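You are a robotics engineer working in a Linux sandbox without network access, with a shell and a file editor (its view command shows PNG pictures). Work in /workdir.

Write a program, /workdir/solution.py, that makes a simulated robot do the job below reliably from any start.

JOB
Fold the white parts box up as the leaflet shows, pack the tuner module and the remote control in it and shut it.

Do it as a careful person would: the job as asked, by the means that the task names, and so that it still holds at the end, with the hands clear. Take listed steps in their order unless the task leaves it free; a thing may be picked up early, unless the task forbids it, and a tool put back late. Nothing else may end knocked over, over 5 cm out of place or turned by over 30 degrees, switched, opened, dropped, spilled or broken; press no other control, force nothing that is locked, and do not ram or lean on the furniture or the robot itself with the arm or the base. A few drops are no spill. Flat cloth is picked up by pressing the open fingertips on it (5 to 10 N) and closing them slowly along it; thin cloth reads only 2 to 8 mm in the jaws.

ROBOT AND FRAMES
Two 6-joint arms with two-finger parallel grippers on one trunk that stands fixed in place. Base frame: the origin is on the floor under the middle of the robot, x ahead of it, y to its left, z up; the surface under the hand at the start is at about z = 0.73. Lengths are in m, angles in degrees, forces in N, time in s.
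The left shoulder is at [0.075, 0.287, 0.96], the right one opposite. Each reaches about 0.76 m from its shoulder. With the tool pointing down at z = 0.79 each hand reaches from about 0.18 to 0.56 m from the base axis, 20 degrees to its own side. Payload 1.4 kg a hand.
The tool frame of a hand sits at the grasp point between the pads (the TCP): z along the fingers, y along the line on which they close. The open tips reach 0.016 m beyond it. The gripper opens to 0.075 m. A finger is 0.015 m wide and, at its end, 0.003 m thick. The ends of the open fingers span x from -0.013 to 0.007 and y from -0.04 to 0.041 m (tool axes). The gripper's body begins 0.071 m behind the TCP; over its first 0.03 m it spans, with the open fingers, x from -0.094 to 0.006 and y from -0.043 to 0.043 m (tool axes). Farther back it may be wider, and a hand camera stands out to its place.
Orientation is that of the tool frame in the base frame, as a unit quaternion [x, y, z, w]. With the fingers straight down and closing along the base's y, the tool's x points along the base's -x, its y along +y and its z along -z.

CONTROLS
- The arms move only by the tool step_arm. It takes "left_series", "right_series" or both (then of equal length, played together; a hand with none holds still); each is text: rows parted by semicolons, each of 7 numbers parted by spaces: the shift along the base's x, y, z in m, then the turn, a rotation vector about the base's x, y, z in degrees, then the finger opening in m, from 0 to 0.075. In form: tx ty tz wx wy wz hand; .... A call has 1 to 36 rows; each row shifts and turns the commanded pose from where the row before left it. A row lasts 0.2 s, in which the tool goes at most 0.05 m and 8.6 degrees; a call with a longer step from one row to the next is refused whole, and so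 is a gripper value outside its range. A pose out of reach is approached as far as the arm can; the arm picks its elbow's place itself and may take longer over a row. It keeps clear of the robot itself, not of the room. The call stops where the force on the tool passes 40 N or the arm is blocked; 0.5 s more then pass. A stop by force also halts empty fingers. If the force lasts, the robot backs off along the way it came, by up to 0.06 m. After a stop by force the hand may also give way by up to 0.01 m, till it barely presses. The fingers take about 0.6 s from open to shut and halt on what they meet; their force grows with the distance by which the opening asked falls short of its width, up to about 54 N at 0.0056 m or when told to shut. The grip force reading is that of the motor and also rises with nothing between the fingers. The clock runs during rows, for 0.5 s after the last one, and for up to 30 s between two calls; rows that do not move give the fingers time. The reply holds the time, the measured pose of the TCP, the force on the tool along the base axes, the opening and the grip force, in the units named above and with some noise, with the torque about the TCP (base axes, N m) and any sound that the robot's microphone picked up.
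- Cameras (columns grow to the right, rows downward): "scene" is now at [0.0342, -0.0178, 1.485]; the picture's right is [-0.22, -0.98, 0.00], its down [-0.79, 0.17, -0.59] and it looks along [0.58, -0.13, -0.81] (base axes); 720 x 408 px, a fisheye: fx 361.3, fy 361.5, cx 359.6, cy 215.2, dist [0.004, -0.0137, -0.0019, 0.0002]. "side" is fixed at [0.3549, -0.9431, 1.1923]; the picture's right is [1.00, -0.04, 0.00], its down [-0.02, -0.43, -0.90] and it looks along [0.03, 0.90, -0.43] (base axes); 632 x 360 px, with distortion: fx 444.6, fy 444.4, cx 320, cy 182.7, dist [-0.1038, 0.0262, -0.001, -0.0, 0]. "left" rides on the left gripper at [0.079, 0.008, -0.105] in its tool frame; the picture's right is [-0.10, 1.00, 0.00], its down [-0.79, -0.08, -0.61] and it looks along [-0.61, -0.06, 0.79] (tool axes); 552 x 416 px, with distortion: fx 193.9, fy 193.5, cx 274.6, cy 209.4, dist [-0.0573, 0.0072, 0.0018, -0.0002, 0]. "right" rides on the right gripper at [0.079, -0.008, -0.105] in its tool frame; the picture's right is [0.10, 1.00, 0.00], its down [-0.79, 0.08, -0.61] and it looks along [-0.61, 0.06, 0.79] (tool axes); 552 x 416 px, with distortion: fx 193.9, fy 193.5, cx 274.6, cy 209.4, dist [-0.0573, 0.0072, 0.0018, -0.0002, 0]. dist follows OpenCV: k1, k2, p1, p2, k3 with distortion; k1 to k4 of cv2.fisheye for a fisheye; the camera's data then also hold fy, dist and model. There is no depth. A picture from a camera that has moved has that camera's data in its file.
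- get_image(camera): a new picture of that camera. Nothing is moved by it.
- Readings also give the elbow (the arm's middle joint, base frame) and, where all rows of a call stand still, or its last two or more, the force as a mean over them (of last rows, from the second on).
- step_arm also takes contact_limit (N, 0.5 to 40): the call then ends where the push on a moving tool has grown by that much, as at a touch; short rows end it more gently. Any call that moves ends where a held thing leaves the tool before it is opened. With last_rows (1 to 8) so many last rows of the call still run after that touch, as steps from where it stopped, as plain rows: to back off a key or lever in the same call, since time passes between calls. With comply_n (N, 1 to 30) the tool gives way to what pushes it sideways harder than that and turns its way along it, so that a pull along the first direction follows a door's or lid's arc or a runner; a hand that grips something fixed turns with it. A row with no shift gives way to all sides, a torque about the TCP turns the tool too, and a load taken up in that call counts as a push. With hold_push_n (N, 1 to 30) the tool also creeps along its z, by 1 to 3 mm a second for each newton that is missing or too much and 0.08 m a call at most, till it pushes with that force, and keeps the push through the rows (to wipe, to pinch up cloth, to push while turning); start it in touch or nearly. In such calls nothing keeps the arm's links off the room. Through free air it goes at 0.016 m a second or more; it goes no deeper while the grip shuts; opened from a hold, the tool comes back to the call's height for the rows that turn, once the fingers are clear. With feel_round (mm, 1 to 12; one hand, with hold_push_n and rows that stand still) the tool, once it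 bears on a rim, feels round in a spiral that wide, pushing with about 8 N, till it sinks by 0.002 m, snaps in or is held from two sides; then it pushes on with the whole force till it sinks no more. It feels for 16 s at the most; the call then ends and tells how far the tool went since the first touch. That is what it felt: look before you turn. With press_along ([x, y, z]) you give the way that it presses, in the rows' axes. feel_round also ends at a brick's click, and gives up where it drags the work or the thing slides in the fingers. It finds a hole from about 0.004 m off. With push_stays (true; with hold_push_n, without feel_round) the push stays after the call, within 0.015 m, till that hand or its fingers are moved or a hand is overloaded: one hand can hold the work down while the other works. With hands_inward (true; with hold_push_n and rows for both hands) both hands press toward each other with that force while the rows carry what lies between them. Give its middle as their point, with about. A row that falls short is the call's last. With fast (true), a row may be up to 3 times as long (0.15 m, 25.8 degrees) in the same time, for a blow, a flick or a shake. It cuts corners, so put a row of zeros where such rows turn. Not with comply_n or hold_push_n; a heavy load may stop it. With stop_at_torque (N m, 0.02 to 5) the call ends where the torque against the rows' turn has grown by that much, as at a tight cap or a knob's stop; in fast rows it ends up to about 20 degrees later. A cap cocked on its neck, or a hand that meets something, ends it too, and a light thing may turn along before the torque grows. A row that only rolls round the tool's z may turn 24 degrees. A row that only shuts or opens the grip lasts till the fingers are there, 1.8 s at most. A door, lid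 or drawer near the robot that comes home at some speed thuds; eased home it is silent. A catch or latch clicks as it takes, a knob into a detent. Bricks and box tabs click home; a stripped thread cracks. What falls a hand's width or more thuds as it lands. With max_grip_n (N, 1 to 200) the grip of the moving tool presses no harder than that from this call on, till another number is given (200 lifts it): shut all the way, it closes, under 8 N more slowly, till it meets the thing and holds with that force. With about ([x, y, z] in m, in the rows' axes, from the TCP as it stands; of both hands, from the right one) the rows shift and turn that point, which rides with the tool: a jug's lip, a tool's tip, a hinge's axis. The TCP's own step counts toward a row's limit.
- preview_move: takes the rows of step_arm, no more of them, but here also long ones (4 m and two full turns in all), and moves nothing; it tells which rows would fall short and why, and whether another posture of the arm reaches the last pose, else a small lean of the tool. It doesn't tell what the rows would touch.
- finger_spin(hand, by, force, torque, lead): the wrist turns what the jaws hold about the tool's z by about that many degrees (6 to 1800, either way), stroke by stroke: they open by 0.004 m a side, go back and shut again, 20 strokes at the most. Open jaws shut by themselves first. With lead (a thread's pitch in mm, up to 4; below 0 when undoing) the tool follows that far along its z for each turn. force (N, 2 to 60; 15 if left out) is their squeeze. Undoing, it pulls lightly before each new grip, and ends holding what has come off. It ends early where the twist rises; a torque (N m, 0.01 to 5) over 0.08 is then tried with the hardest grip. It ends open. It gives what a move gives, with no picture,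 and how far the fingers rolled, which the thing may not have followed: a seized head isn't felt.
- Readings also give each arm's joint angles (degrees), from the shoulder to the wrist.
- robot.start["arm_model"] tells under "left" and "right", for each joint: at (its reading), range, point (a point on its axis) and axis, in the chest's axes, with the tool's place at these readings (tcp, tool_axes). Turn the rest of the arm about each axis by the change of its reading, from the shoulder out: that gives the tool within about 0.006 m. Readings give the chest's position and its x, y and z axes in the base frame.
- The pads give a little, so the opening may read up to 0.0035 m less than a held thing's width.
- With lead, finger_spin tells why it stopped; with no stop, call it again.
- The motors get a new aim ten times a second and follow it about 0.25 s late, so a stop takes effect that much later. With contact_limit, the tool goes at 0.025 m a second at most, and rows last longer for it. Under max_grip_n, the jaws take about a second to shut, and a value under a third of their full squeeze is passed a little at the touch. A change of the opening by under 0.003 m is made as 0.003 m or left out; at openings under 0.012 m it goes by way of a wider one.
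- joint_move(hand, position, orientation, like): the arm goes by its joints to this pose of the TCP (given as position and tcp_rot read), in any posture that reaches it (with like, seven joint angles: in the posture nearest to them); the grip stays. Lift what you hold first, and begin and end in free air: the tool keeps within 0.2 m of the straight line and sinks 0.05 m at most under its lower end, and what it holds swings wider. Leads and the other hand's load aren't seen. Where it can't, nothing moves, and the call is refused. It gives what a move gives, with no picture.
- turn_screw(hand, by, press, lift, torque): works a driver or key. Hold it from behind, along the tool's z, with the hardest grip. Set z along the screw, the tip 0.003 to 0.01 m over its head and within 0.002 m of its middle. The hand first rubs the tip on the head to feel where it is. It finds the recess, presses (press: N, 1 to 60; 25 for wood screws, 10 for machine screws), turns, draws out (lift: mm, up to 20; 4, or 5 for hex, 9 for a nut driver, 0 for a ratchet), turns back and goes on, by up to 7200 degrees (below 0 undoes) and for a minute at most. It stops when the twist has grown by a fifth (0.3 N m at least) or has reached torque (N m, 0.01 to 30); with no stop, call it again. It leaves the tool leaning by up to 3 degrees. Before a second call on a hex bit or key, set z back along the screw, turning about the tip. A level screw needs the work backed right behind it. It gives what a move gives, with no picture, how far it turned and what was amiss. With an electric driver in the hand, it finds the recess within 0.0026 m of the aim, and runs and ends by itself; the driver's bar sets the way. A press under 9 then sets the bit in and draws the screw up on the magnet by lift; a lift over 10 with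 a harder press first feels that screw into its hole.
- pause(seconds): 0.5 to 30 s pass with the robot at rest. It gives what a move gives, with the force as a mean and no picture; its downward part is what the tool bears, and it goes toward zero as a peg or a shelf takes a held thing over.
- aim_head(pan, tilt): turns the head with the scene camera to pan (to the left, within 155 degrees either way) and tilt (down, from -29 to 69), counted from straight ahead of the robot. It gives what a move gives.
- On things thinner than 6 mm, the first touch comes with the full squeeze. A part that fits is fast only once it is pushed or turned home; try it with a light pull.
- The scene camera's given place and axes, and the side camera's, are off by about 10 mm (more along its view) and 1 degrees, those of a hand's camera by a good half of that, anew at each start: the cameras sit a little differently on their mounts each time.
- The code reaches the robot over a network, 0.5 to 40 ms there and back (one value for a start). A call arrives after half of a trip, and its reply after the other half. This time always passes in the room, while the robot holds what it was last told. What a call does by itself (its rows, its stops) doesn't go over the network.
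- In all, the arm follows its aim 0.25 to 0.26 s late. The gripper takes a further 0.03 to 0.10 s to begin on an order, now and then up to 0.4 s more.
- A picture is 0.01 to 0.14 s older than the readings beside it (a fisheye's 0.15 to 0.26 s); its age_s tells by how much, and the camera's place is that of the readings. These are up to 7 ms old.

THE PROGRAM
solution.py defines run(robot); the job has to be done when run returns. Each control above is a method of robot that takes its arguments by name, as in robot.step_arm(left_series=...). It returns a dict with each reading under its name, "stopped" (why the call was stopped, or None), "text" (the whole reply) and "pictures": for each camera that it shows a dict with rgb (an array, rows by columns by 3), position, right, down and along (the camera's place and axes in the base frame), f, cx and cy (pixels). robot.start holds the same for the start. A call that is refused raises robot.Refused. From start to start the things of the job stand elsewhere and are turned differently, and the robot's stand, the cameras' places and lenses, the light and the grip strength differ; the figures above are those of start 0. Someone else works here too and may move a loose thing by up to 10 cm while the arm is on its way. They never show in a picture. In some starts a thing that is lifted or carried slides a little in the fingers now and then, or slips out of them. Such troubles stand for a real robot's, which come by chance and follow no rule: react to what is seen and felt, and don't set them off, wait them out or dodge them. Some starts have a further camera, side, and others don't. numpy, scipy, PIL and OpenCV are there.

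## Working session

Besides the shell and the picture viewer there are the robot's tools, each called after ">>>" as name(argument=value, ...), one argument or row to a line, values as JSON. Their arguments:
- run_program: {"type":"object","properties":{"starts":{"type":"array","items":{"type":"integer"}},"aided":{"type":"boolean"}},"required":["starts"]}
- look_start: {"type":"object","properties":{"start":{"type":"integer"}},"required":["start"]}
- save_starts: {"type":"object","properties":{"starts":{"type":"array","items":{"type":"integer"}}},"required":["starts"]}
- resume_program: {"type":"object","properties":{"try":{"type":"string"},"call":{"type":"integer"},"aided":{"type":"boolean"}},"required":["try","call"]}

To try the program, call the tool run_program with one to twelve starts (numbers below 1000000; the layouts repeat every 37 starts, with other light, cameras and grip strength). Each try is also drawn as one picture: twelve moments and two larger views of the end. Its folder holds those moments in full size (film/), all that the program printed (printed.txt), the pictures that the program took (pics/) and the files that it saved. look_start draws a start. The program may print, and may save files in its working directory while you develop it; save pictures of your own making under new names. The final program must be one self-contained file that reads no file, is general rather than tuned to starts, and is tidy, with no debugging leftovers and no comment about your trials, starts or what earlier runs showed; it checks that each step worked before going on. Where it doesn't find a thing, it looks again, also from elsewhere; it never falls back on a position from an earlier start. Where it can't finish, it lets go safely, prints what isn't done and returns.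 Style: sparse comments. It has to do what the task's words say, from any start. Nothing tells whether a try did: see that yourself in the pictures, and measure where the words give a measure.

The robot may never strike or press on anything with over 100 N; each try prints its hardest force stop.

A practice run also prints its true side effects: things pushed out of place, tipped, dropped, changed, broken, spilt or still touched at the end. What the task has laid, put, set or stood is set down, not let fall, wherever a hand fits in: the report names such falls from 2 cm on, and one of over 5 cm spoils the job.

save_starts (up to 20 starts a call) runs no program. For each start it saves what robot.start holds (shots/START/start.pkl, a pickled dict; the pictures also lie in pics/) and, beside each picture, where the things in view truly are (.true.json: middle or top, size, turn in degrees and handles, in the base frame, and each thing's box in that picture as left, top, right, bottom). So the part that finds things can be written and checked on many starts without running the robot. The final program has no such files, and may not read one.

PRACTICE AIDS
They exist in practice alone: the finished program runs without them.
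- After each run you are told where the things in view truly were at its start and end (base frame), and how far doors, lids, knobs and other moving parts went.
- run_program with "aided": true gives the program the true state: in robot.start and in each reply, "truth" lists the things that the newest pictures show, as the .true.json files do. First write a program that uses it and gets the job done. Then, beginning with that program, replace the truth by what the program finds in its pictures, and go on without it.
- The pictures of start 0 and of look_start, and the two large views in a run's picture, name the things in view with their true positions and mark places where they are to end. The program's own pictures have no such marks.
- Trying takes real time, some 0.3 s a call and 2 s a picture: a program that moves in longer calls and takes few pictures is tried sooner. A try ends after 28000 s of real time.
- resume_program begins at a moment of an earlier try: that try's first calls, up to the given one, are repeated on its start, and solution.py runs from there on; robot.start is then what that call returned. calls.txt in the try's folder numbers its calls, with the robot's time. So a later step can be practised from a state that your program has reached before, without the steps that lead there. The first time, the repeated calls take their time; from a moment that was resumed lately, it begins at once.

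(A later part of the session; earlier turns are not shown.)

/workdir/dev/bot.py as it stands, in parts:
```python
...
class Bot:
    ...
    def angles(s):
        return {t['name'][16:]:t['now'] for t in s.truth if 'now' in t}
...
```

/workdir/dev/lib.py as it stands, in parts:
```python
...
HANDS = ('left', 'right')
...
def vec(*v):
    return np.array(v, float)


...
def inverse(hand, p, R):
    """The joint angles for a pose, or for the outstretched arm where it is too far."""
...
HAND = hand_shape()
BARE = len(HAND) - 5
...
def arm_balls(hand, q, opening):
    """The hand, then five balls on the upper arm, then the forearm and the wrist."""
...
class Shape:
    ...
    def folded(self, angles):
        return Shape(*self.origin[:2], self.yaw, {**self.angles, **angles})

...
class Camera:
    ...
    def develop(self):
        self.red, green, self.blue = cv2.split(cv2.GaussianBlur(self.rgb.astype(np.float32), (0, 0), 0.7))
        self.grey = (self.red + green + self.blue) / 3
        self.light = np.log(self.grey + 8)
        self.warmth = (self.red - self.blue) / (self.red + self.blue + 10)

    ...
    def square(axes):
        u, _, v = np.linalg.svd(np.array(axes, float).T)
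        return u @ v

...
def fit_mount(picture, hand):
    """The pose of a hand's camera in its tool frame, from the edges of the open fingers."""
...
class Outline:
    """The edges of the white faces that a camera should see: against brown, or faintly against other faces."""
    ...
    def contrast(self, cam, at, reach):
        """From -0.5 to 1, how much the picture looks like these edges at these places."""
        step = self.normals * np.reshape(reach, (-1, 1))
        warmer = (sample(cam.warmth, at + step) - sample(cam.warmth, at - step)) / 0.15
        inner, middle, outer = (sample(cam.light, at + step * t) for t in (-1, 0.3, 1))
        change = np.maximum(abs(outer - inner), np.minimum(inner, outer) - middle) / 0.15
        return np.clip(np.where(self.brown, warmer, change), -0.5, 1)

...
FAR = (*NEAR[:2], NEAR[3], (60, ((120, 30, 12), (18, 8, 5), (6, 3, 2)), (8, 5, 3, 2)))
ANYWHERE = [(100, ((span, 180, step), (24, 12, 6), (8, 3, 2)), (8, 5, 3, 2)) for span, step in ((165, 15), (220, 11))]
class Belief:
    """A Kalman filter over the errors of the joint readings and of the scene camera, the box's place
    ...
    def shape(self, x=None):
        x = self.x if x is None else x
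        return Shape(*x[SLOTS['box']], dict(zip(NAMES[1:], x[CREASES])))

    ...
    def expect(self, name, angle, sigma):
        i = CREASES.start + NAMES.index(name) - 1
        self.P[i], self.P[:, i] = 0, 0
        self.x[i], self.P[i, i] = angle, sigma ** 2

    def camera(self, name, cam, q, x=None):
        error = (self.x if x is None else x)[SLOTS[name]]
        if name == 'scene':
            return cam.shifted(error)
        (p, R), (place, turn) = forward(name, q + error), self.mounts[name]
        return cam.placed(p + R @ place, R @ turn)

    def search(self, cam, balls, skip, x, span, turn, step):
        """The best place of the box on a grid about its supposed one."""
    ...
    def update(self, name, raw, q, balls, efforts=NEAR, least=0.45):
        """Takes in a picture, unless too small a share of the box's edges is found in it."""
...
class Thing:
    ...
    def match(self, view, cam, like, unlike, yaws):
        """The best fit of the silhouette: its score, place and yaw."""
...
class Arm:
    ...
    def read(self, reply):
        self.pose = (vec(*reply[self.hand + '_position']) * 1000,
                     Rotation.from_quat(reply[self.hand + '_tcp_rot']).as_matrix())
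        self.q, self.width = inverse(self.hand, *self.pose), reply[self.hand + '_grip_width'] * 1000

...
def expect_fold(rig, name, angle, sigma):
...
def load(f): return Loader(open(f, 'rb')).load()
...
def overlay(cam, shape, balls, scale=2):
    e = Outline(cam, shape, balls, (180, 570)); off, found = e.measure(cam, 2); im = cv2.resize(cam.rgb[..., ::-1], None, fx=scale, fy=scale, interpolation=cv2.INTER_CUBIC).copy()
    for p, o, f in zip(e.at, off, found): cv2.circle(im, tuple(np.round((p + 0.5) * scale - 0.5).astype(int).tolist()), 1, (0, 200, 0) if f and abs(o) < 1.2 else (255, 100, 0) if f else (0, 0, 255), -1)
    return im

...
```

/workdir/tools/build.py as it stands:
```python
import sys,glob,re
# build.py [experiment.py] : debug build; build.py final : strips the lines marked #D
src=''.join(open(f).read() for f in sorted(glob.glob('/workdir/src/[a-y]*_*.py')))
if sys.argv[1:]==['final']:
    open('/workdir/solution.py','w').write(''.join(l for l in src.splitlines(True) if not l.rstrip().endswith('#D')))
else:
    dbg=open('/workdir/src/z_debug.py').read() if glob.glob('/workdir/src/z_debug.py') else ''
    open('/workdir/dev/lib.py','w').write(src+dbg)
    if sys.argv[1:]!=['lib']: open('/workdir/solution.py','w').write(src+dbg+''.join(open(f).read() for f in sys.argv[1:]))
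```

```bash
cd /workdir; cut -c1-200 runs/080_start183/log.txt; echo; cut -c1-200 runs/080_start181/log.txt | tail -30
```

```text
   4 VISION scene True 0.84 -4.1 9.1 0.4 {}
   7 VISION right True 0.79 -17.6 -6.6 -0.1 {}
7 table ((290.0), (655.0)) |
   7 SEEN tuner  scene True 0.84 at 556 379 err 7 2 3 z 0 tilt 0
   7 SEEN remote scene True 0.62 at 495 -472 err -4 -14 2 z 0 tilt 0
7 DRAG 477 -43 12 -> 398 5 12 right ((-50.0), 10, 0) 1.15 |
   10 VISION right True 0.77 -20.0 -6.4 -0.9 {}
   15 VISION right True 0.84 -20.6 -3.5 -1.7 {}
15 DRAG 412 -11 8 -> 398 5 12 left ((50.0), 10, 0) 1.2 | | box moved -62 29 -2 tilt 0
   19 VISION left True 0.80 -15.3 -5.5 -1.2 {}
24 DRAG 407 2 8 -> 398 5 12 left ((50.0), 10, 0) 1.2 | | box moved -15 15 -1 tilt 0
32 == bend up the left side (left, 0, -1, 25) 1.06 at 404 3 8 | | box moved -4 2 0 tilt 0
42 pinch from 0 inset 11 top 53 end 63 wait 0.0 | l tip -87 -0 76 err -2 -0 1 F -1 1 3 g 74.9 | Lside 21
51 pinch from 21 inset 14 top 77 end 56 wait 0.0 | l tip -84 2 72 err -1 2 -3 F -2 2 7 g 74.9 | Lside 35
60 pinch from 35 inset 20 top 149 end 14 wait 0.0 | l tip -36 -0 75 err 1 -0 -0 F 0 -0 -1 g 74.9 | Lside 61
   62 VISION left True 0.78 -8.9 -6.5 -0.7 {'Lside': '98/61'}
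62 SHIFT 406 3 8 -> 398 5 1 left (left side, 0, -1, 0, 1) 0.6 |
67 shifted | l tip -110 -2 32 err 2 -2 1 F -1 -0 -0 g 2.3 | | box moved -5 2 -6 tilt 0
70 == bend up the right side (left, 45, 1, 25) 1.04 at 400 5 2 |
80 pinch from -0 inset 11 top 53 end 63 wait 0.0 | l tip 87 49 70 err 1 4 -5 F -0 0 3 g 74.9 | Rside 19
89 pinch from 19 inset 13 top 74 end 58 wait 0.0 | l tip 82 46 73 err -1 1 -2 F 0 0 2 g 74.5 | Rside 29
98 pinch from 28 inset 16 top 87 end 52 wait 0.0 | l tip 81 47 72 err 1 2 -3 F -0 0 3 g 73.7 | Rside 36 | box moved -4 0 1 tilt 0
107 pinch from 35 inset 20 top 149 end 14 wait 0.0 | l tip 35 45 74 err -2 -0 -1 F 0 0 0 g 74.9 | Rside 62
109 == crease the right side (left, 45, -45, -10, -25) (right, -55 0 3, -130, 10, -90) 1.00 at 399 9 3 |
   113 VISION right True 0.81 -13.6 -7.9 -2.4 {}
   117 VISION left True 0.82 -13.4 -8.2 -2.4 {}
131 easing 0.5 | l tip 62 50 19 err 6 5 -8 F -5 1 -11 g 0.0 | RFear -21 Rside 144 RBear -21
133 pressed | l tip 68 49 18 err 5 -0 -2 F -3 -0 -9 g 0.0 | RFear -20 RBear -20
134 up | l tip 119 48 83 err -1 3 -8 F -1 1 5 g 0.0 | RFear -9 Rside 86 RBear -9
   136 VISION left True 0.81 -12.2 -7.7 -2.2 {}
   140 VISION right True 0.78 -12.9 -7.8 -2.3 {}
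140 == fold in the left front ear (right, -1, 41, 3, 0) (left, 0 50 3, 50, 10, 90) 1.00 at 392 4 2 |
   144 VISION left True 0.75 -13.2 -8.3 -2.2 {}
   148 VISION right True 0.70 -12.6 -8.0 -2.0 {}
149 cracked | r tip -58 -84 28 err 1 2 3 F 0 2 -2 g 44.8 | LFear 73 Lside 74
151 swept | r tip -59 -63 20 err -1 -8 -3 F 2 7 -7 g 53.6 | LFear 96 Lside 57
152 top | r tip -88 -60 11 err -11 -27 -13 F 5 13 -14 g 27.4 | LFear 102 Lside 49 | box moved -2 3 -2 tilt 0
154 up | r tip -30 -95 84 err 1 -1 -1 F -1 -0 1 g 56.6 | LFear 58 | box moved -2 3 -1 tilt 0
   156 VISION right False 0.56 -8.6 -14.0 1.0 {'LFear': '87/58', 'Lside': '83/48'}
   157 VISION scene True 0.51 -10.6 -10.6 -1.3 {'LFear': '88/58', 'Lside': '83/48'}
   157 VISION right True 0.56 -11.4 -9.7 -2.3 {'LFear': '-3/58', 'Lside': '83/48'}
158 cracked | r tip -49 -78 30 err 10 8 4 F -0 0 -0 g 44.8 | LFear 78 Lside 59
160 swept | r tip -60 -57 23 err -2 -2 -0 F 2 7 -6 g 53.6 | LFear 70 Lside 63 | box moved -4 6 -4 tilt 0
161 top | r tip -78 -42 16 err -1 -10 -8 F -0 2 -1 g 27.4 | LFear 67 Lside 76 | box moved -10 14 -10 tilt 0
163 up | r tip -31 -94 84 err -0 -0 -1 F -0 -0 1 g 57.4 | LFear 59 Lside 61
   165 VISION right False 0.52 2.6 -29.7 11.7 {'LFear': '87/59', 'Lside': '83/61'}
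   166 VISION scene True 0.55 -6.7 -9.9 0.2 {'LFear': '88/59', 'Lside': '83/61'}
   166 VISION right True 0.52 -7.1 -7.3 -1.3 {'LFear': '81/59', 'Lside': '83/61'}
168 == fold in the left back ear (left, 1, 15, 3, 0) (right, 0 -50 3, -130, 10, -45) 1.00 at 380 31 -14 | | box moved 0 -4 0 tilt 0
   172 VISION right True 0.68 -11.9 -7.1 -0.9 {'LFear': '81/59', 'Lside': '83/61'}
   176 VISION left False 0.57 -11.9 -7.1 -0.9 {'LFear': '81/59', 'Lside': '83/61'}
   177 VISION scene True 0.76 -10.2 -9.5 -1.0 {'LFear': '81/59', 'Lside': '83/61'}
   177 VISION left True 0.57 -10.0 -9.7 -1.1 {'LFear': '81/59', 'Lside': '83/61'}
178 cracked | l tip -56 81 24 err 3 -5 1 F -0 -1 -0 g 45.2 | LBear 76 Lside 70
180 swept | l tip -61 62 20 err -3 6 -3 F 0 -4 -1 g 53.6 | LBear 91 Lside 56
181 top | l tip -100 50 14 err -12 23 -10 F 2 -6 -3 g 15.2 | LBear 99 | box moved -7 -7 6 tilt 0
183 up | l tip -31 95 85 err -1 1 -0 F -1 0 1 g 56.6 | LBear 58
   185 VISION left False 0.58 -2.0 -1.7 -7.1 {'LFear': '81/59', 'LBear': '97/58', 'Lside': '83/55'}
   186 VISION scene True 0.72 -10.4 -8.0 -1.9 {'LFear': '81/59', 'LBear': '98/58', 'Lside': '83/55'}
   186 VISION left True 0.59 -10.1 -8.2 -1.7 {'LFear': '81/59', 'LBear': '98/58', 'Lside': '83/55'}
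187 nudged | l tip -72 24 50 err 25 -6 8 F 0 1 2 g 39.5 |
188 left | l tip -112 30 86 err -0 0 1 F -0 0 1 g 39.5 |
190 == fold in the right front ear (right, -1, 41, 3, 0) (left, 0 50 3, 90, 10, 90) 1.00 at 369 18 -9 |
   194 VISION left True 0.73 -10.0 -8.1 -1.7 {'LFear': '81/59', 'LBear': '92/57', 'Lside': '88/54'}
   198 VISION right False 0.52 -10.0 -8.1 -1.7 {'LFear': '81/59', 'LBear': '92/57', 'Lside': '88/54'}
   199 VISION scene True 0.55 -9.9 -8.2 -1.6 {'LFear': '81/59', 'LBear': '92/57', 'Lside': '88/54'}
   199 VISION right True 0.52 -8.3 -9.5 -1.7 {'LFear': '82/59', 'LBear': '82/57', 'Lside': '87/54'}
200 cracked | r tip 52 -82 24 err -7 4 -1 F -0 0 1 g 44.8 | RFear 73 Rside 81
202 swept | r tip 61 -53 25 err 3 3 2 F 1 3 -2 g 53.2 | RFear 114
203 top | r tip 75 -37 23 err -2 -5 -1 F 0 2 -2 g 27.0 | RFear 145
205 up | r tip 29 -95 84 err -1 -1 -1 F 0 1 -1 g 57.8 | RFear 86
   207 VISION right False 0.54 -8.3 -9.5 -1.7 {'LFear': '82/59', 'LBear': '82/57', 'Lside': '87/54'}
   208 VISION scene True 0.56 -9.5 -8.7 -1.3 {'LFear': '82/59', 'LBear': '82/57', 'Lside': '87/54'}
   208 VISION right True 0.52 -9.7 -8.7 -1.4 {'LFear': '83/59', 'LBear': '73/57', 'Lside': '86/54'}
210 == fold in the right back ear (left, 1, 15, 3, 0) (right, 0 -100 3, -130, 10, -90) 1.00 at 369 17 -8 |
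   214 VISION right True 0.77 -10.5 -9.0 -1.5 {'LFear': '84/59', 'LBear': '72/57', 'Lside': '87/54'}
   218 VISION left True 0.63 -10.5 -9.0 -1.6 {'LFear': '84/59', 'LBear': '80/57', 'Lside': '87/54'}
219 cracked | l tip 58 84 22 err -1 -2 -1 F -0 -2 -0 g 44.5 | RBear 68 | box moved -5 -1 1 tilt 1
221 swept | l tip 55 52 21 err -3 -3 -2 F 0 -2 -0 g 53.2 | Rside 77 RBear 113
222 top | l tip 85 33 23 err -3 5 -1 F 0 -1 -1 g 15.6 | Rside 79 RBear 165
224 up | l tip 30 95 83 err -0 2 -2 F 0 -1 -1 g 56.6 | RBear 99
   226 VISION left False 0.54 -6.5 -9.0 -2.6 {'LFear': '84/58', 'LBear': '80/57', 'Lside': '87/54'}
   227 VISION scene True 0.66 -9.6 -8.9 -1.2 {'LFear': '84/58', 'LBear': '80/57', 'Lside': '86/54'}
   227 VISION left True 0.55 -10.3 -8.8 -1.3 {'LFear': '84/58', 'LBear': '24/57', 'Lside': '86/54'}
228 nudged | l tip 94 26 42 err -3 -4 0 F -3 0 -0 g 39.5 | Rside 92 RBear 96
229 left | l tip 112 30 81 err -0 -0 -4 F -0 1 2 g 39.5 | Rside 86
231 == bend the top of the front wall (right, -15, -1, 12) 0.78 at 365 17 -7 |
   234 VISION right True 0.63 -10.4 -9.1 -2.3 {'LFear': '84/58', 'LBear': '24/57', 'Lside': '86/54'}
   237 VISION right True 0.63 -10.5 -9.1 -2.4 {'LFear': '85/58', 'LBear': '24/57', 'Lside': '86/54'}
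243 pinch from 0 inset 6 top 31 end 66 wait 12.0 | r tip -16 -126 75 err -1 -2 -0 F -1 -1 4 g 74.9 | top 7 | box moved -1 -3 1 tilt 0
   245 VISION right True 0.63 -9.5 -10.3 -2.3 {'LFear': '85/58', 'LBear': '24/57', 'Lside': '86/54'}
   248 VISION right True 0.64 -10.2 -10.1 -2.4 {'LFear': '85/58', 'LBear': '24/57', 'Lside': '86/54'}
254 pinch from 3 inset 6 top 34 end 65 wait 12.0 | r tip -14 -125 75 err 1 -1 -0 F -1 -1 4 g 74.9 | top 8 | box moved 0 -3 0 tilt 0
   256 VISION right True 0.63 -10.4 -9.8 -2.6 {'LFear': '85/58', 'LBear': '24/57', 'Lside': '87/54'}
   259 VISION right True 0.65 -11.5 -9.5 -2.7 {'LFear': '85/58', 'LBear': '24/57', 'Lside': '87/54'}
264 pinch from 6 inset 6 top 36 end 65 wait 9.1 | r tip -14 -126 73 err 1 -2 -2 F -1 -1 4 g 74.9 | top 11
   266 VISION right True 0.65 -10.9 -10.7 -2.7 {'LFear': '85/58', 'LBear': '24/57', 'Lside': '87/54'}
   269 VISION right True 0.66 -11.3 -10.5 -2.8 {'LFear': '85/58', 'LBear': '24/57', 'Lside': '87/54'}
273 pinch from 9 inset 6 top 40 end 65 wait 3.7 | r tip -17 -126 75 err -2 -2 -0 F -0 -1 4 g 74.9 | | box moved -1 -4 0 tilt 0
   275 VISION right True 0.64 -11.9 -10.3 -2.6 {'LFear': '85/58', 'LBear': '24/57', 'Lside': '87/54'}
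   278 VISION right True 0.66 -12.2 -10.4 -2.7 {'LFear': '86/58', 'LBear': '24/57', 'Lside': '87/54'}
282 pinch from 9 inset 6 top 40 end 65 wait 3.1 | r tip -17 -126 74 err -2 -2 -1 F -1 -2 5 g 74.9 |
   284 VISION right True 0.64 -12.3 -10.3 -2.5 {'LFear': '85/58', 'LBear': '24/57', 'Lside': '87/54'}
   287 VISION right True 0.64 -12.6 -10.2 -2.6 {'LFear': '85/58', 'LBear': '24/57', 'Lside': '87/54'}
291 pinch from 10 inset 6 top 40 end 65 wait 2.8 | r tip -17 -125 73 err -2 -1 -2 F -1 -2 7 g 74.9 |
   293 VISION right True 0.66 -12.3 -11.1 -2.5 {'LFear': '85/58', 'LBear': '24/57', 'Lside': '87/54'}
Trying again to bend the top of the front wall: the top bends no further.
   301 VISION scene True 0.75 -11.9 -10.5 -2.3 {'LFear': '85/58', 'LBear': '24/57', 'Lside': '87/54'}
301 == roll the front wall over the ears (right, 0, -1, 0) (left, -40 35 3, 90, 25, -45) 0.95 at 360 4 -7 |
   305 VISION left False 0.49 -11.9 -10.5 -2.3 {'LFear': '85/58', 'LBear': '24/57', 'Lside': '87/54'}
   306 VISION scene True 0.58 -11.5 -10.3 -2.2 {'LFear': '85/58', 'LBear': '24/57', 'Lside': '87/54'}
   306 VISION left True 0.52 -13.1 -11.0 -1.9 {'LFear': '85/58', 'LBear': '23/57', 'Lside': '88/54'}
   310 VISION right True 0.63 -15.1 -12.3 -2.2 {'LFear': '86/58', 'LBear': '23/57', 'Lside': '88/54'}
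311 entry | r tip 1 -205 7 err 1 1 1 F 0 2 -2 g 0.0 |
314 rolled | r tip 5 -40 23 err 5 14 2 F -0 0 -2 g 17.1 |
317 open | r tip 1 -72 85 err 1 -3 -2 F -0 -0 4 g 30.0 |
ROLL FAILED the tabs of the front wall did not click home
317 END {LFear: 58.3, Lwing: 0.0, inner: -0.6, top: 11.1, LBear: 56.8, front: -0.0, Lside: 54.4, lid: -0.1, back: 0.1, flap: 0.0, RFear: 85.3, Rwing: 0.1, Rside: 86.3, RBear: 95.4} |

224 cracked | l tip -57 83 26 err 2 -4 1 F 0 -1 -1 g 45.0 | LBear 72
226 swept | l tip -60 51 23 err -2 -4 -0 F 1 -3 -5 g 53.6 | LBear 111
227 top | l tip -87 33 21 err 1 5 -3 F -0 -1 -0 g 15.8 | Lside 83 LBear 161
229 up | l tip -31 94 84 err -0 1 -1 F -1 1 4 g 57.2 | Lside 81 LBear 96
   231 VISION left True 0.77 -0.6 -18.0 -3.4 {}
232 nudged | l tip -94 20 41 err 3 1 -1 F 3 0 1 g 40.6 | Lside 92
233 left | l tip -110 19 86 err 2 -0 1 F -0 -0 -1 g 40.2 | Lside 85
235 == bend the top of the front wall (left, 0, -1, 25) 0.94 at 387 28 1 |
   239 VISION left True 0.71 0.2 -18.8 -3.5 {}
   242 VISION left True 0.70 0.5 -19.3 -3.5 {}
   245 >> ['stopped in row 36 (left hand): the arm was blocked (hand on something outside); the commanded pose is now the measured one'] ['1 -1 0', '0 0 -0']
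247 pinch from -0 inset 6 top 30 end 66 wait 12.0 | l tip -5 -116 66 err -5 8 -9 F 0 -1 2 g 75.0 | top 5 | box moved -1 -3 1 tilt 0
   249 VISION left True 0.76 1.4 -20.3 -3.5 {}
   252 VISION left True 0.74 1.7 -20.6 -3.5 {}
   255 >> ['stopped in row 36 (left hand): the arm was blocked (hand on something outside); the commanded pose is now the measured one'] ['1 -2 0', '1 -0 -0']
257 pinch from 5 inset 6 top 36 end 65 wait 10.0 | l tip -5 -117 58 err -5 7 -17 F 1 -1 0 g 73.0 | inner 4 top 8
   259 VISION left True 0.79 2.8 -20.9 -3.3 {}
259 == roll the front wall over the ears (right, 0, -1, 0) (left, 0 50 3, 130, 25, 90) 1.00 at 392 23 1 |
   262 VISION left True 0.81 2.1 -20.6 -3.2 {}
   266 VISION right True 0.73 1.5 -21.3 -3.4 {}
267 entry | r tip -1 -205 7 err -1 1 1 F -0 1 -2 g 0.0 |
270 rolled | r tip 1 -50 31 err 1 3 10 F 0 2 -5 g 18.8 | inner 64 top 97 LFear 90 Rside 90 RFear 90 front 89 Lside 90
272 rocked | r tip 2 -65 31 err 2 4 13 F 1 0 -8 g 14.6 | inner 89 top 80
273 rocked | r tip 2 -67 31 err 2 3 13 F 1 0 -8 g 11.0 | inner 105 top 70 Rside 88 Lside 88
274 rocked | r tip 2 -68 30 err 2 2 12 F 0 1 -8 g 8.8 | inner 109
275 rocked | r tip 2 -67 29 err 2 2 11 F 0 1 -7 g 9.0 | inner 103 top 77
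   276 >> ['heard: click, click'] 
276 rocked | r tip 2 -68 28 err 2 2 11 F 0 1 -7 g 9.0 | inner 100 top 81
278 open | r tip 0 -73 85 err 0 -3 -3 F 0 -0 3 g 30.0 |
280 END {lid: -0.0, back: 0.0, Rwing: 0.2, flap: 0.0, Lwing: 0.1, inner: 98.6, top: 80.6, LFear: 89.6, Rside: 88.9, RBear: 93.8, RFear: 89.6, front: 89.6, Lside: 88.9, LBear: 95.3} |
```

```bash
cd /workdir; ls runs/079_start181/pics | grep png | tr '\n' ' '; python - <<'EOF'
import cv2, numpy as np
ims=[cv2.imread(f'runs/079_start183/pics/{n}.png') for n in ('271_right','274_right','283_right','291_right')]
im=np.vstack([np.hstack(ims[:2]),np.hstack(ims[2:])])
cv2.imwrite('view/a.png',cv2.resize(im,None,fx=1.4,fy=1.4,interpolation=cv2.INTER_CUBIC))
EOF
cat /tmp/m.py /tmp/ev.py
```

```text
000_left.png 000_right.png 000_scene.png 000_side.png 005_scene.png 007_left.png 008_right.png 012_left.png 015_left.png 023_left.png 026_left.png 034_left.png 037_left.png 045_left.png 048_left.png 056_left.png 061_right.png 066_left.png 084_left.png 089_right.png 094_left.png 100_left.png 104_left.png 107_left.png 114_left.png 117_left.png 124_left.png 127_left.png 134_left.png 137_left.png 144_left.png 148_left.png 152_right.png 162_right.png 166_left.png 170_left.png 174_right.png 184_right.png 185_scene.png 192_right.png 196_left.png 205_left.png 215_left.png 219_right.png 228_right.png 235_right.png 239_left.png 248_left.png 256_right.png 259_right.png 268_right.png 272_left.png 277_right.png 294_scene.png 298_left.png 302_right.png 319_scene.png 323_left.png 327_right.png 344_scene.png 348_left.png 352_right.png 369_scene.png 373_left.png 377_right.png 394_scene.png 398_left.png 402_right.png 419_scene.png 423_left.png 427_right.png 444_scene.png import sys; sys.path.insert(0,'/workdir/dev')
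from lib import *
import glob
run=sys.argv[1]; ims=[]
for n in sys.argv[2:]:
    f=glob.glob('runs/%s/p_%03d_*.pkl'%(run,int(n)))[0]; P=load(f); im=cv2.resize(P['cam'].rgb[...,::-1],(480,360)).copy()
    cv2.putText(im,f.split('/')[-1][2:-4],(4,16),0,0.5,(0,255,255),1); ims.append(im)
while len(ims)%3 and len(ims)>3: ims.append(ims[0]*0)
cv2.imwrite('view/m.png',np.vstack([np.hstack(ims[i:i+3]) for i in range(0,len(ims),3)]))
import sys,re,glob,os
sys.path.insert(0,'/workdir/dev')
from lib import *
def evidence(belief,name,raw,q,balls,ear,angle=None):
    cam=belief.camera(name,raw,q); shape=belief.shape()
    if angle is not None: shape=shape.folded({ear:angle})
    e=Outline(cam,shape,balls,belief.table); off,found=e.measure(cam,2); own=e.panel==NAMES.index(ear)
    return e.weight[own].sum(), e.weight[own&found&(abs(off)<1.2)].sum(), ((e.contrast(cam,e.at,np.clip(1.6/e.pixel,1.5,3))-0.4)*e.weight)[own].sum()
for d in sorted(glob.glob('/workdir/runs/07[56]_start*')):
    run=d.split('/')[-1]; cur=None
    for l in open(d+'/log.txt'):
        m=re.match(r'(\d+) == fold in the (.*? ear) \((.*?)\)',l)
        if m: cur=m
        elif '==' in l: cur=None
        m=re.match(r'(\d+) up \| (\w)',l)
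        if m and cur:
            hand={'l':'left','r':'right'}[m[2]]; f=d+'/p_%03d_%s.pkl'%(int(m[1])+2,hand)
            if not os.path.exists(f): continue
            P=load(f); P['cam'].develop(); b=P['belief']; ear=cur[2]
            ok=b.update(hand,P['cam'],P['q'][hand],P['balls'],least=0.42)
            a=b.shape().angles[ear]
            print(run[-3:],int(m[1])+2,short(ear),cur[3],ok,'bel %.0f true %.0f'%(a,P['angles'][ear]),'w %.1f good %.1f score %.1f'%evidence(b,hand,P['cam'],P['q'][hand],P['balls'],ear),'| at true w %.1f good %.1f score %.1f'%evidence(b,hand,P['cam'],P['q'][hand],P['balls'],ear,P['angles'][ear]),flush=True)
```

View /workdir/view/a.png

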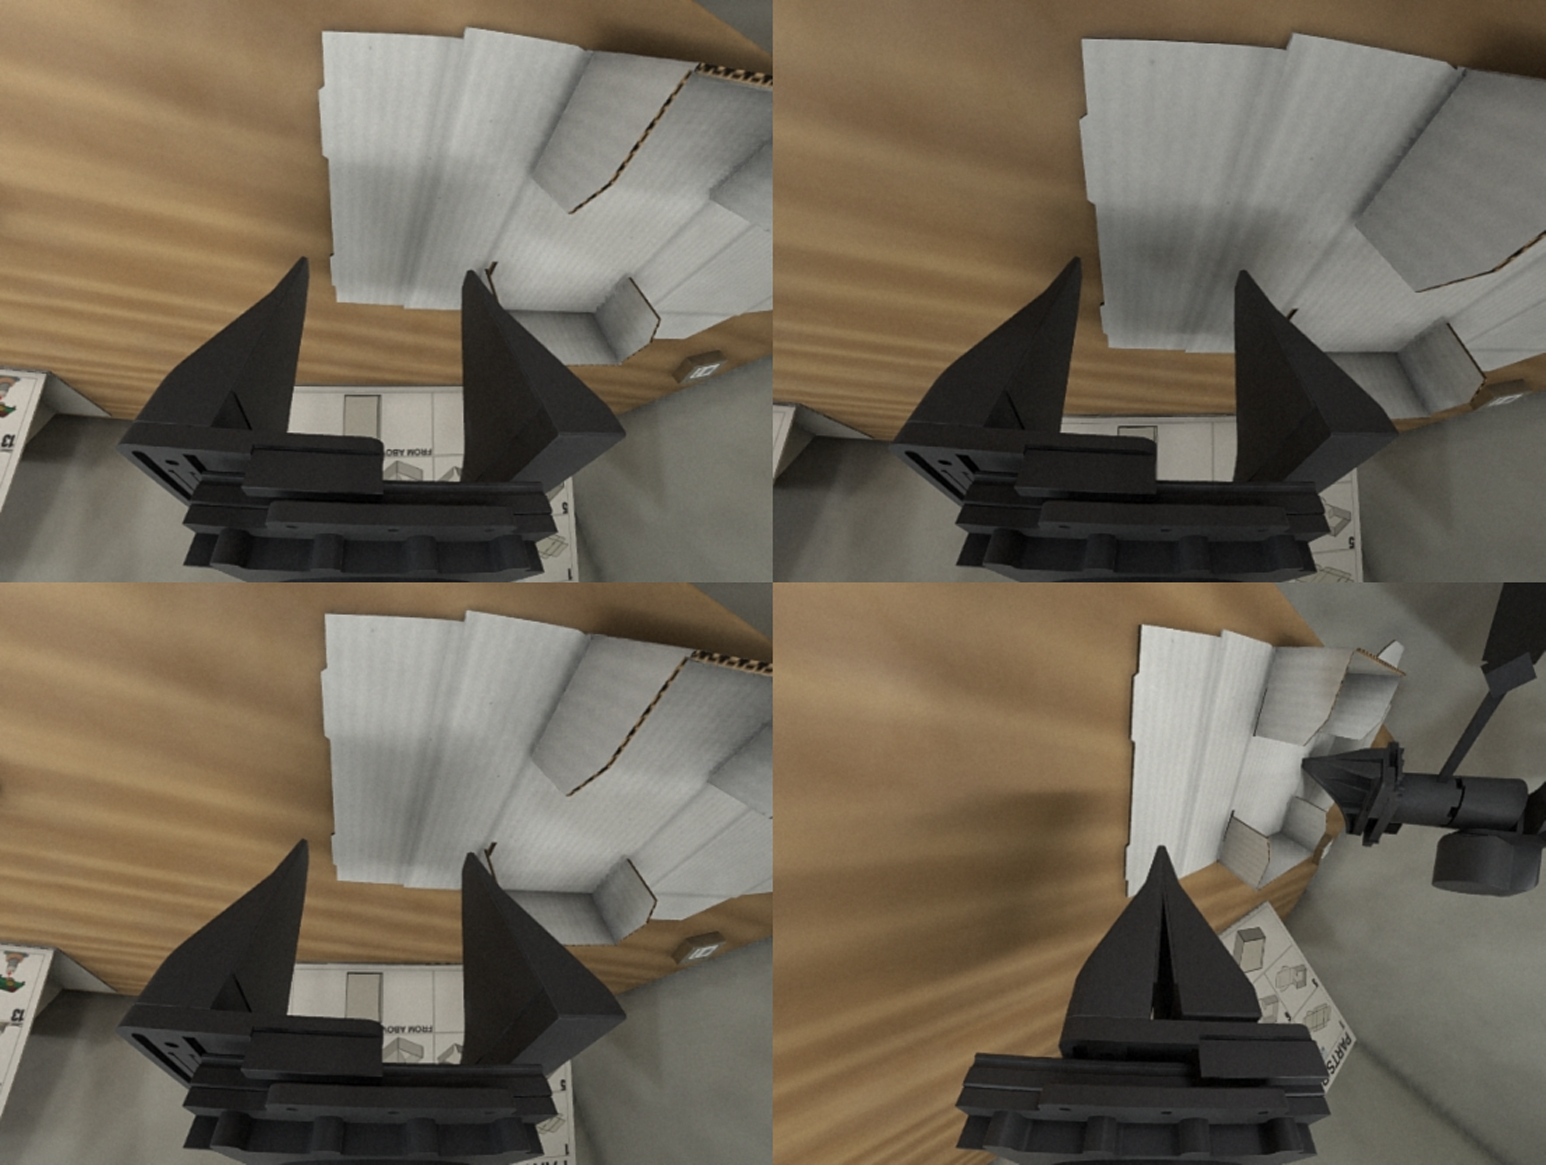

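```bash
cd /workdir; python tools/build.py lib; cat > /tmp/top.py <<'EOF'
import sys,re,glob,os
sys.path.insert(0,'/workdir/dev')
from lib import *
class R: pass
for d in sorted(glob.glob('/workdir/runs/07[56]_start*')+glob.glob('/workdir/runs/080_start*')):
    run=d.split('/')[-1]; L=open(d+'/log.txt').read().split('\n')
    s=[(i,l) for i,l in enumerate(L) if re.match(r'\d+ == bend the top',l)]
    if not s: continue
    a=int(s[0][1].split()[0]); hand=re.search(r'\((\w+),',s[0][1])[1]; key=re.search(r'\(.*?\)',s[0][1])[0]
    nxt=[int(l.split()[0]) for l in L[s[0][0]+1:] if re.match(r'\d+ == ',l)]
    b=nxt[0] if nxt else 9999
    fs=[f for f in sorted(glob.glob(d+'/p_*_%s.pkl'%hand)) if a<int(f.split('/')[-1][2:5])<=b]
    out=[]
    for k,f in enumerate(fs):
        if k%2: continue
        P=load(f); P['cam'].develop(); r=R(); r.belief=P['belief']; t=P['angles']['top']+P['angles']['inner']
        if k==0:
            r.belief.update(hand,P['cam'],P['q'][hand],P['balls'],least=0.42)
            expect_fold(r,'top',17,12)
        ok=r.belief.update(hand,P['cam'],P['q'][hand],P['balls'],least=0.42); A=r.belief.shape().angles
        out.append('%.0f+%.0f/%.0f(%.2f)'%(A['top'],A['inner'],t,r.belief.share))
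    print(run,key,*out,flush=True)
EOF
python /tmp/top.py
```

```text
075_start114 (left, 0, 1, 25) 7+-8/1(0.82) 8+-1/10(0.81) 8+2/13(0.80)
075_start116 (left, 0, 1, 25) 8+-8/0(0.82) 8+-1/9(0.80) 8+1/12(0.82) 8+3/12(0.82)
075_start119 (left, 15, 1, 12) 8+-7/0(0.74) 8+-2/7(0.78) 8+3/12(0.77)
075_start120 (left, 0, 1, 25) 8+-8/0(0.79) 8+0/9(0.78) 8+3/12(0.77)
076_start127 (left, 0, 1, 25) 8+-8/1(0.77) 8+-1/8(0.77) 8+3/12(0.78)
076_start128 (left, 0, 1, 25) 8+-8/0(0.75) 8+-2/7(0.78) 8+3/12(0.76)
076_start131 (left, 0, 1, 25) 7+-9/1(0.73) 8+-5/4(0.72) 8+-1/8(0.72) 8+1/10(0.72) 8+1/10(0.72) 8+1/10(0.71) 8+2/11(0.73)
076_start132 (left, 0, 1, 25) 8+-8/1(0.83) 8+-2/9(0.81) 8+4/14(0.84)
076_start133 (left, 0, 1, 25) 7+-9/1(0.82) 8+-5/4(0.78) 8+-3/6(0.79) 8+-0/9(0.80) 8+1/11(0.81) 8+2/11(0.79)
076_start135 (left, 0, 1, 25) 7+-9/0(0.79) 8+-2/9(0.79) 8+3/14(0.79)
076_start136 (right, 0, -1, 25) 7+-9/1(0.72) 8+-5/4(0.73) 8+-2/7(0.73) 8+1/10(0.75) 8+2/11(0.75)
076_start139 (right, 0, -1, 25) 8+-9/1(0.73) 8+-5/4(0.77) 8+-3/7(0.77) 8+0/10(0.76) 8+2/11(0.75)
076_start140 (left, 0, 1, 25) 7+-8/0(0.83) 8+-2/9(0.80) 8+4/14(0.81)
076_start141 (left, 0, 1, 25) 8+-8/0(0.80) 8+-1/9(0.79) 8+4/14(0.79)
076_start143 (left, 0, 1, 25) 8+-9/0(0.83) 8+-1/9(0.79) 8+3/14(0.83)
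080_start181 (left, 0, -1, 25) 8+-8/0(0.72) 8+-3/6(0.76) 8+3/12(0.79)
080_start183 (right, -15, -1, 12) 8+-9/2(0.62) 8+-5/5(0.63) 8+-2/7(0.63) 8+2/10(0.65) 8+1/10(0.64) 8+1/11(0.64) 8+1/10(0.66)
```

```bash
cd /workdir; cat > /tmp/g.py <<'EOF'
import sys,re,glob,os
sys.path.insert(0,'/workdir/dev')
from lib import *
P=load('runs/080_start183/p_062_left.pkl'); P['cam'].develop(); b=P['belief']; q=P['q']['left']
print(b.shape().angles['left side'], np.sqrt(np.diag(b.P)))
_scan=Belief.scan
def scan(self,cam,balls,x,loose):
    for i in loose:
        y=x.copy(); out=[]
        for y[i] in np.arange(40,115,2.5):
            e=Outline(cam,self.shape(y),balls,self.table); out.append('%.0f:%.0f(%.0f)'%(y[i],(e.contrast(cam,e.at,np.clip(1.6/e.pixel,1.5,3))-0.4)@e.weight,e.weight.sum()))
        print(*out)
    return _scan(self,cam,balls,x,loose)
Belief.scan=scan
_ref=Belief.refine
def ref(self,*a):
    r=_ref(self,*a); print('refine',r[0],r[1][18:21],self.shape(r[1]).angles['left side']); return r
Belief.refine=ref
b.update('left',P['cam'],q,P['balls'],least=0.58)
cam=b.camera('left',P['cam'],q)
cv2.imwrite('view/a.png',np.hstack([overlay(cam,b.shape(),P['balls']),overlay(cam,b.shape().folded({'left side':61}),P['balls'])]))
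EOF
python /tmp/g.py
```

```text
72.92507255212344 [ 0.6  0.5  0.9  0.5  0.4  0.9  0.4  0.6  1.   0.6  0.2  0.5  6.1  6.7  3.4  0.5  0.4  0.5  5.3  6.1  1.8  0.3  0.3  0.3  0.3  0.3  0.3  0.3  0.3  0.3  0.3 12.   0.3  0.3  0.4]
refine 0.7693312130227435 [405.6   2.6   8.4] 72.92507255212344
40:30(92) 42:31(92) 45:30(92) 48:30(92) 50:30(92) 52:30(92) 55:31(91) 58:36(93) 60:33(95) 62:37(97) 65:37(98) 68:24(99) 70:22(99) 72:21(97) 75:20(97) 78:20(97) 80:18(99) 82:18(99) 85:19(92) 88:19(89) 90:19(87) 92:22(82) 95:24(75) 98:30(57) 100:21(87) 102:27(59) 105:22(75) 108:16(91) 110:12(99) 112:10(105)
refine 0.731647332568417 [405.7   2.7   8.3] 62.426881181253854
refine 0.7831095826175097 [406.1   2.5   8.3] 97.5
```

View /workdir/view/a.png

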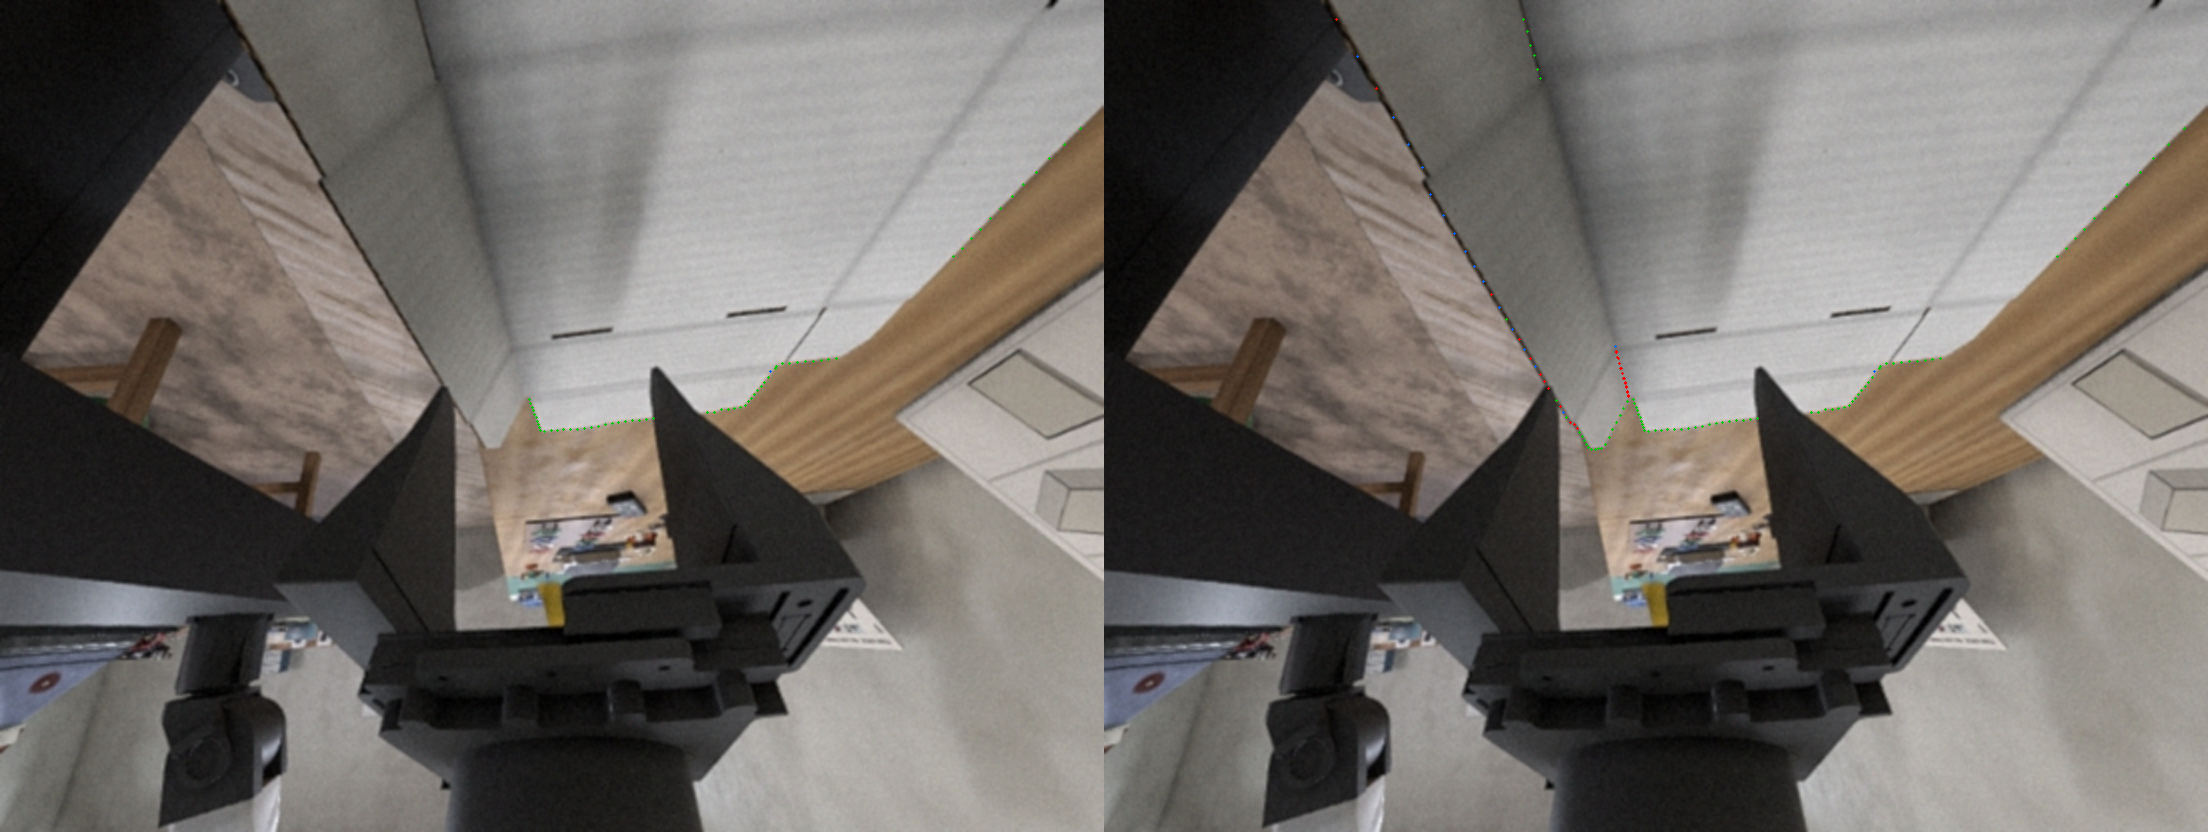

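```bash
cd /workdir; cat runs/079_start183/pics/283_right.json; cat /tmp/reg2.py; cat src/a_arm.py | sed -n 1,110p; ls runs | wc -l; du -sh runs
```

```text
{"position": [0.3258, -0.1804, 0.9003], "right": [-0.3271, 0.944, 0.0428], "down": [0.5334, 0.1471, 0.833], "along": [0.7801, 0.2953, -0.5517], "f": 193.9, "cx": 274.6, "cy": 209.4, "fy": 193.5, "dist": [-0.0573, 0.0072, 0.0018, -0.0002, 0], "model": "radial", "age_s": 0.041}import sys; sys.path.insert(0,'/workdir/dev')
from lib import *
import glob
from multiprocessing import Pool
def one(f):
    P=load(f); B=P['belief']
    if P['name']=='scene': return
    loose=[n for i,n in enumerate(NAMES[1:],21) if B.P[i,i]>6.5**2]
    if len(loose)!=1 or 'ear' in loose[0]: return
    cam=P['cam']; cam.develop(); seen=[]; ref=Belief.refine
    def spy(self,*a):
        r=ref(self,*a)
        if a[4]==(): seen.append((r[0],B.shape(r[1]).angles[loose[0]]))
        return r
    Belief.refine=spy; B.update(P['name'],cam,P['q'][P['name']],P['balls'],least=0.42); Belief.refine=ref
    t=P['angles'].get(loose[0],0); a=B.shape().angles[loose[0]]
    if loose[0]=='inner': t+=P['angles'].get('top',0); a+=B.shape().angles['top']
    return f[5:],loose[0],t,a,seen
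if __name__=='__main__':
    R=[r for r in Pool(2).map(one,sorted(glob.glob('runs/075*/p_*.pkl')+glob.glob('runs/065_start8*/p_*.pkl'))) if r]
    print(len(R),'with rival',sum(len(r[4])>1 for r in R))
    for f,n,t,a,seen in R:
        if abs(t-a)>6 or len(seen)>1 and seen[1][0]>seen[0][0]: print(f,n,t,'%.0f'%a,' '.join('%.2f@%.0f'%s for s in seen))
"""Folds the parts box, packs the tuner module and the remote control in it and shuts it.

Lengths are in mm, angles in degrees, forces in N. The box frame has its origin under the middle
of the base, X toward the right side, Y toward the lid and Z up.
"""
import contextlib
import copy
import functools
import itertools
import re

import cv2
import numpy as np
from numpy.linalg import norm
from scipy.ndimage import map_coordinates
from scipy.optimize import least_squares
from scipy.spatial.distance import cdist
from scipy.spatial.transform import Rotation

HANDS = ('left', 'right')
TABLE = 730.0
X, Y, Z = np.eye(3)
ZERO = np.zeros(3)


class Trouble(Exception):
    pass


def vec(*v):
    return np.array(v, float)


def sin(a):
    return np.sin(np.radians(a))


def cos(a):
    return np.cos(np.radians(a))


def rot(v):
    return cv2.Rodrigues(np.radians(v))[0]


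def rotvec(R):
    return Rotation.from_matrix(R).as_rotvec(degrees=True)


def azimuth(v):
    return np.degrees(np.arctan2(v[1], v[0]))


def wrap(a):
    return (a + 180) % 360 - 180


def dot(a, b):
    return (a * b).sum(-1)


def other(hand):
    return HANDS[hand == 'left']


# ---------------------------------------------------------------- arms

LOW = vec(-148, -88, 2, -88, 2, -118)
HIGH = vec(173, 118, 175, 88, 178, 118)
STIFFNESS = np.radians(vec(80, 80, 80, 10, 10, 10)) * 1000
FRICTION = vec(0.27, 0.78, 0.5, 0.33, 0.43, 0.42)
DOWN = np.diag([-1.0, 1, -1])
OPEN = 75.0
TIP = vec(0, 0, 15)


def chain(hand, q):
    """Points on the six joint axes, the axes, and the pose of the tool."""
    s = 1 if hand == 'right' else -1
    root = vec(60, -s * 300, 960)
    R = rot(Z * s * q[0])
    pitch = R[:, 1]
    points = [root, root + R @ (20, 0, 0)]
    for turn, link in zip(q[1:4], ((0, 0, 264), (-60, 0, 245), (0, 0, 74))):
        R = R @ rot(Y * turn)
        points.append(points[-1] + R @ link)
    sway = R[:, 0] * s
    R = R @ rot(X * s * (q[4] - 90)) @ rot(Z * s * q[5])
    axes = [Z * s, pitch, pitch, pitch, sway, R[:, 2] * s]
    return np.array(points + points[-1:]), np.array(axes), points[-1] + R @ (44, 0, 166), R


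def forward(hand, q):
    return chain(hand, q)[2:]


def inverse(hand, p, R):
    """The joint angles for a pose, or for the outstretched arm where it is too far."""
    s = 1 if hand == 'right' else -1
    cross = p - R @ (44, 0, 166) - (60, -s * 300, 960)
    yaw = azimuth(cross)
    L = rot(-Z * yaw) @ R
    pitch = azimuth((L[2, 2], L[0, 2])) % 360
    out, up = np.hypot(*cross[:2]) - 20 - 74 * sin(pitch), cross[2] - 74 * cos(pitch)
    fore = np.hypot(245, 60)
    c = np.clip((out ** 2 + up ** 2 - 264 ** 2 - fore ** 2) / (2 * 264 * fore), -1, 0.997)
    bend = np.degrees(np.arccos(c))
    shoulder = azimuth((up, out)) - azimuth((264 + fore * c, fore * sin(bend)))
    elbow = bend + azimuth((245, 60))
    sway = np.degrees(np.arcsin(np.clip(-L[1, 2], -1, 1)))
81
43G	runs
```

```bash
cd /workdir; df -h /workdir | tail -1; cat > /tmp/rec.py <<'EOF'
import sys,json,glob,os
sys.path.insert(0,'/workdir/dev')
from lib import *
def pic(run,n):
    f=glob.glob(f'/workdir/runs/{run}/pics/{n}.png')[0]; d=json.load(open(f[:-4]+'.json')); d['rgb']=cv2.imread(f)[...,::-1]; return d
def qof(hand,cam):
    s=1 if hand=='left' else -1
    M=Camera.square([(-0.0975*s,0.9952,0),(-0.787,-0.077*s,-0.6121),(-0.6092,-0.0598*s,0.7908)]); R=cam.R@M.T
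    return inverse(hand,cam.p-R@vec(79.4,s*7.8,-104.9),R)
def rebuild(run,names,pose,angles):
    B=Belief({h:fit_mount(pic(run,'000_'+h),h) for h in HANDS}); B.x[18:21]=pose; B.table=(290,655)
    B.P[18:21,18:21]=np.diag([15,15,4.])**2
    for n,a in angles.items(): B.expect(n,a,4)
    shots=[]
    for n in names:
        h=n.split('_')[1]; cam=Camera(pic(run,n)); q=qof(h,cam); balls=np.delete(arm_balls(h,q,75),np.s_[BARE:len(HAND)],0)
        shots.append((h,cam,q,balls))
    return B,shots
if __name__=='__main__':
  ang={'left side':87,'right side':87,'left front ear':86,'right front ear':86,'left back ear':95,'right back ear':95}
  for run,names in (('079_start183',('271_right','274_right','283_right')),('079_start181',('256_right','259_right','268_right'))):
    B,shots=rebuild(run,names,(380,30,8),ang)
    B.update(*shots[0],ANYWHERE+list(FAR),least=0.3); print(B.share,B.x[18:21])
    for s in shots[:2]*2: B.update(*s,FAR,least=0.3); print(B.share,B.x[18:21],B.x[6:12])
    class R: belief=B
    expect_fold(R,'top',17,12)
    pickle.dump((B,shots[2]),open(f'/tmp/{run}.pkl','wb'))
    B.update(*shots[2],least=0.58); A=B.shape().angles; print(B.share,A['top'],A['inner'])
    cv2.imwrite(f'view/{run[-3:]}.png',overlay(B.camera(*shots[2][:3]),B.shape(),shots[2][3]))
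  cv2.imwrite('view/a.png',np.hstack([cv2.imread('view/183.png'),cv2.imread('view/181.png')]))
EOF
python /tmp/rec.py
```

```text
/dev/vda        252G   45G   37G  55% /
0.39927751965859865 [379.3  15.7  12.7]
0.673658845708059 [376.9   8.2  12.9] [0.2 0.6 1.5 5.  0.8 0.5]
0.6208172804693695 [377.1   8.7  12.9] [0.1 0.8 1.1 5.1 0.8 0.4]
0.6771025586951174 [377.5   8.9  12.9] [0.2 0.9 1.  5.3 0.7 0.5]
0.6245304527158198 [377.7   9.   12.8] [0.1 1.  0.9 5.2 0.8 0.5]
0.5769861608170039 8.5 8.5
0.7166055618391898 [370.9  31.4   4. ]
0.7242362910040568 [371.   31.5   4. ] [ 0.   0.4  1.1  3.1  1.4 -0.4]
0.6816703191693624 [372.4  32.2   4. ] [-0.1  0.7  0.6  3.1  1.4 -0.4]
0.7312709157140597 [373.1  32.6   4. ] [-0.   0.8  0.4  3.3  1.4 -0.3]
0.68627858137075 [373.5  32.7   3.9] [-0.1  0.9  0.2  3.2  1.4 -0.3]
0.7367505617561854 7.493599007799767 -9.081966807786458
```

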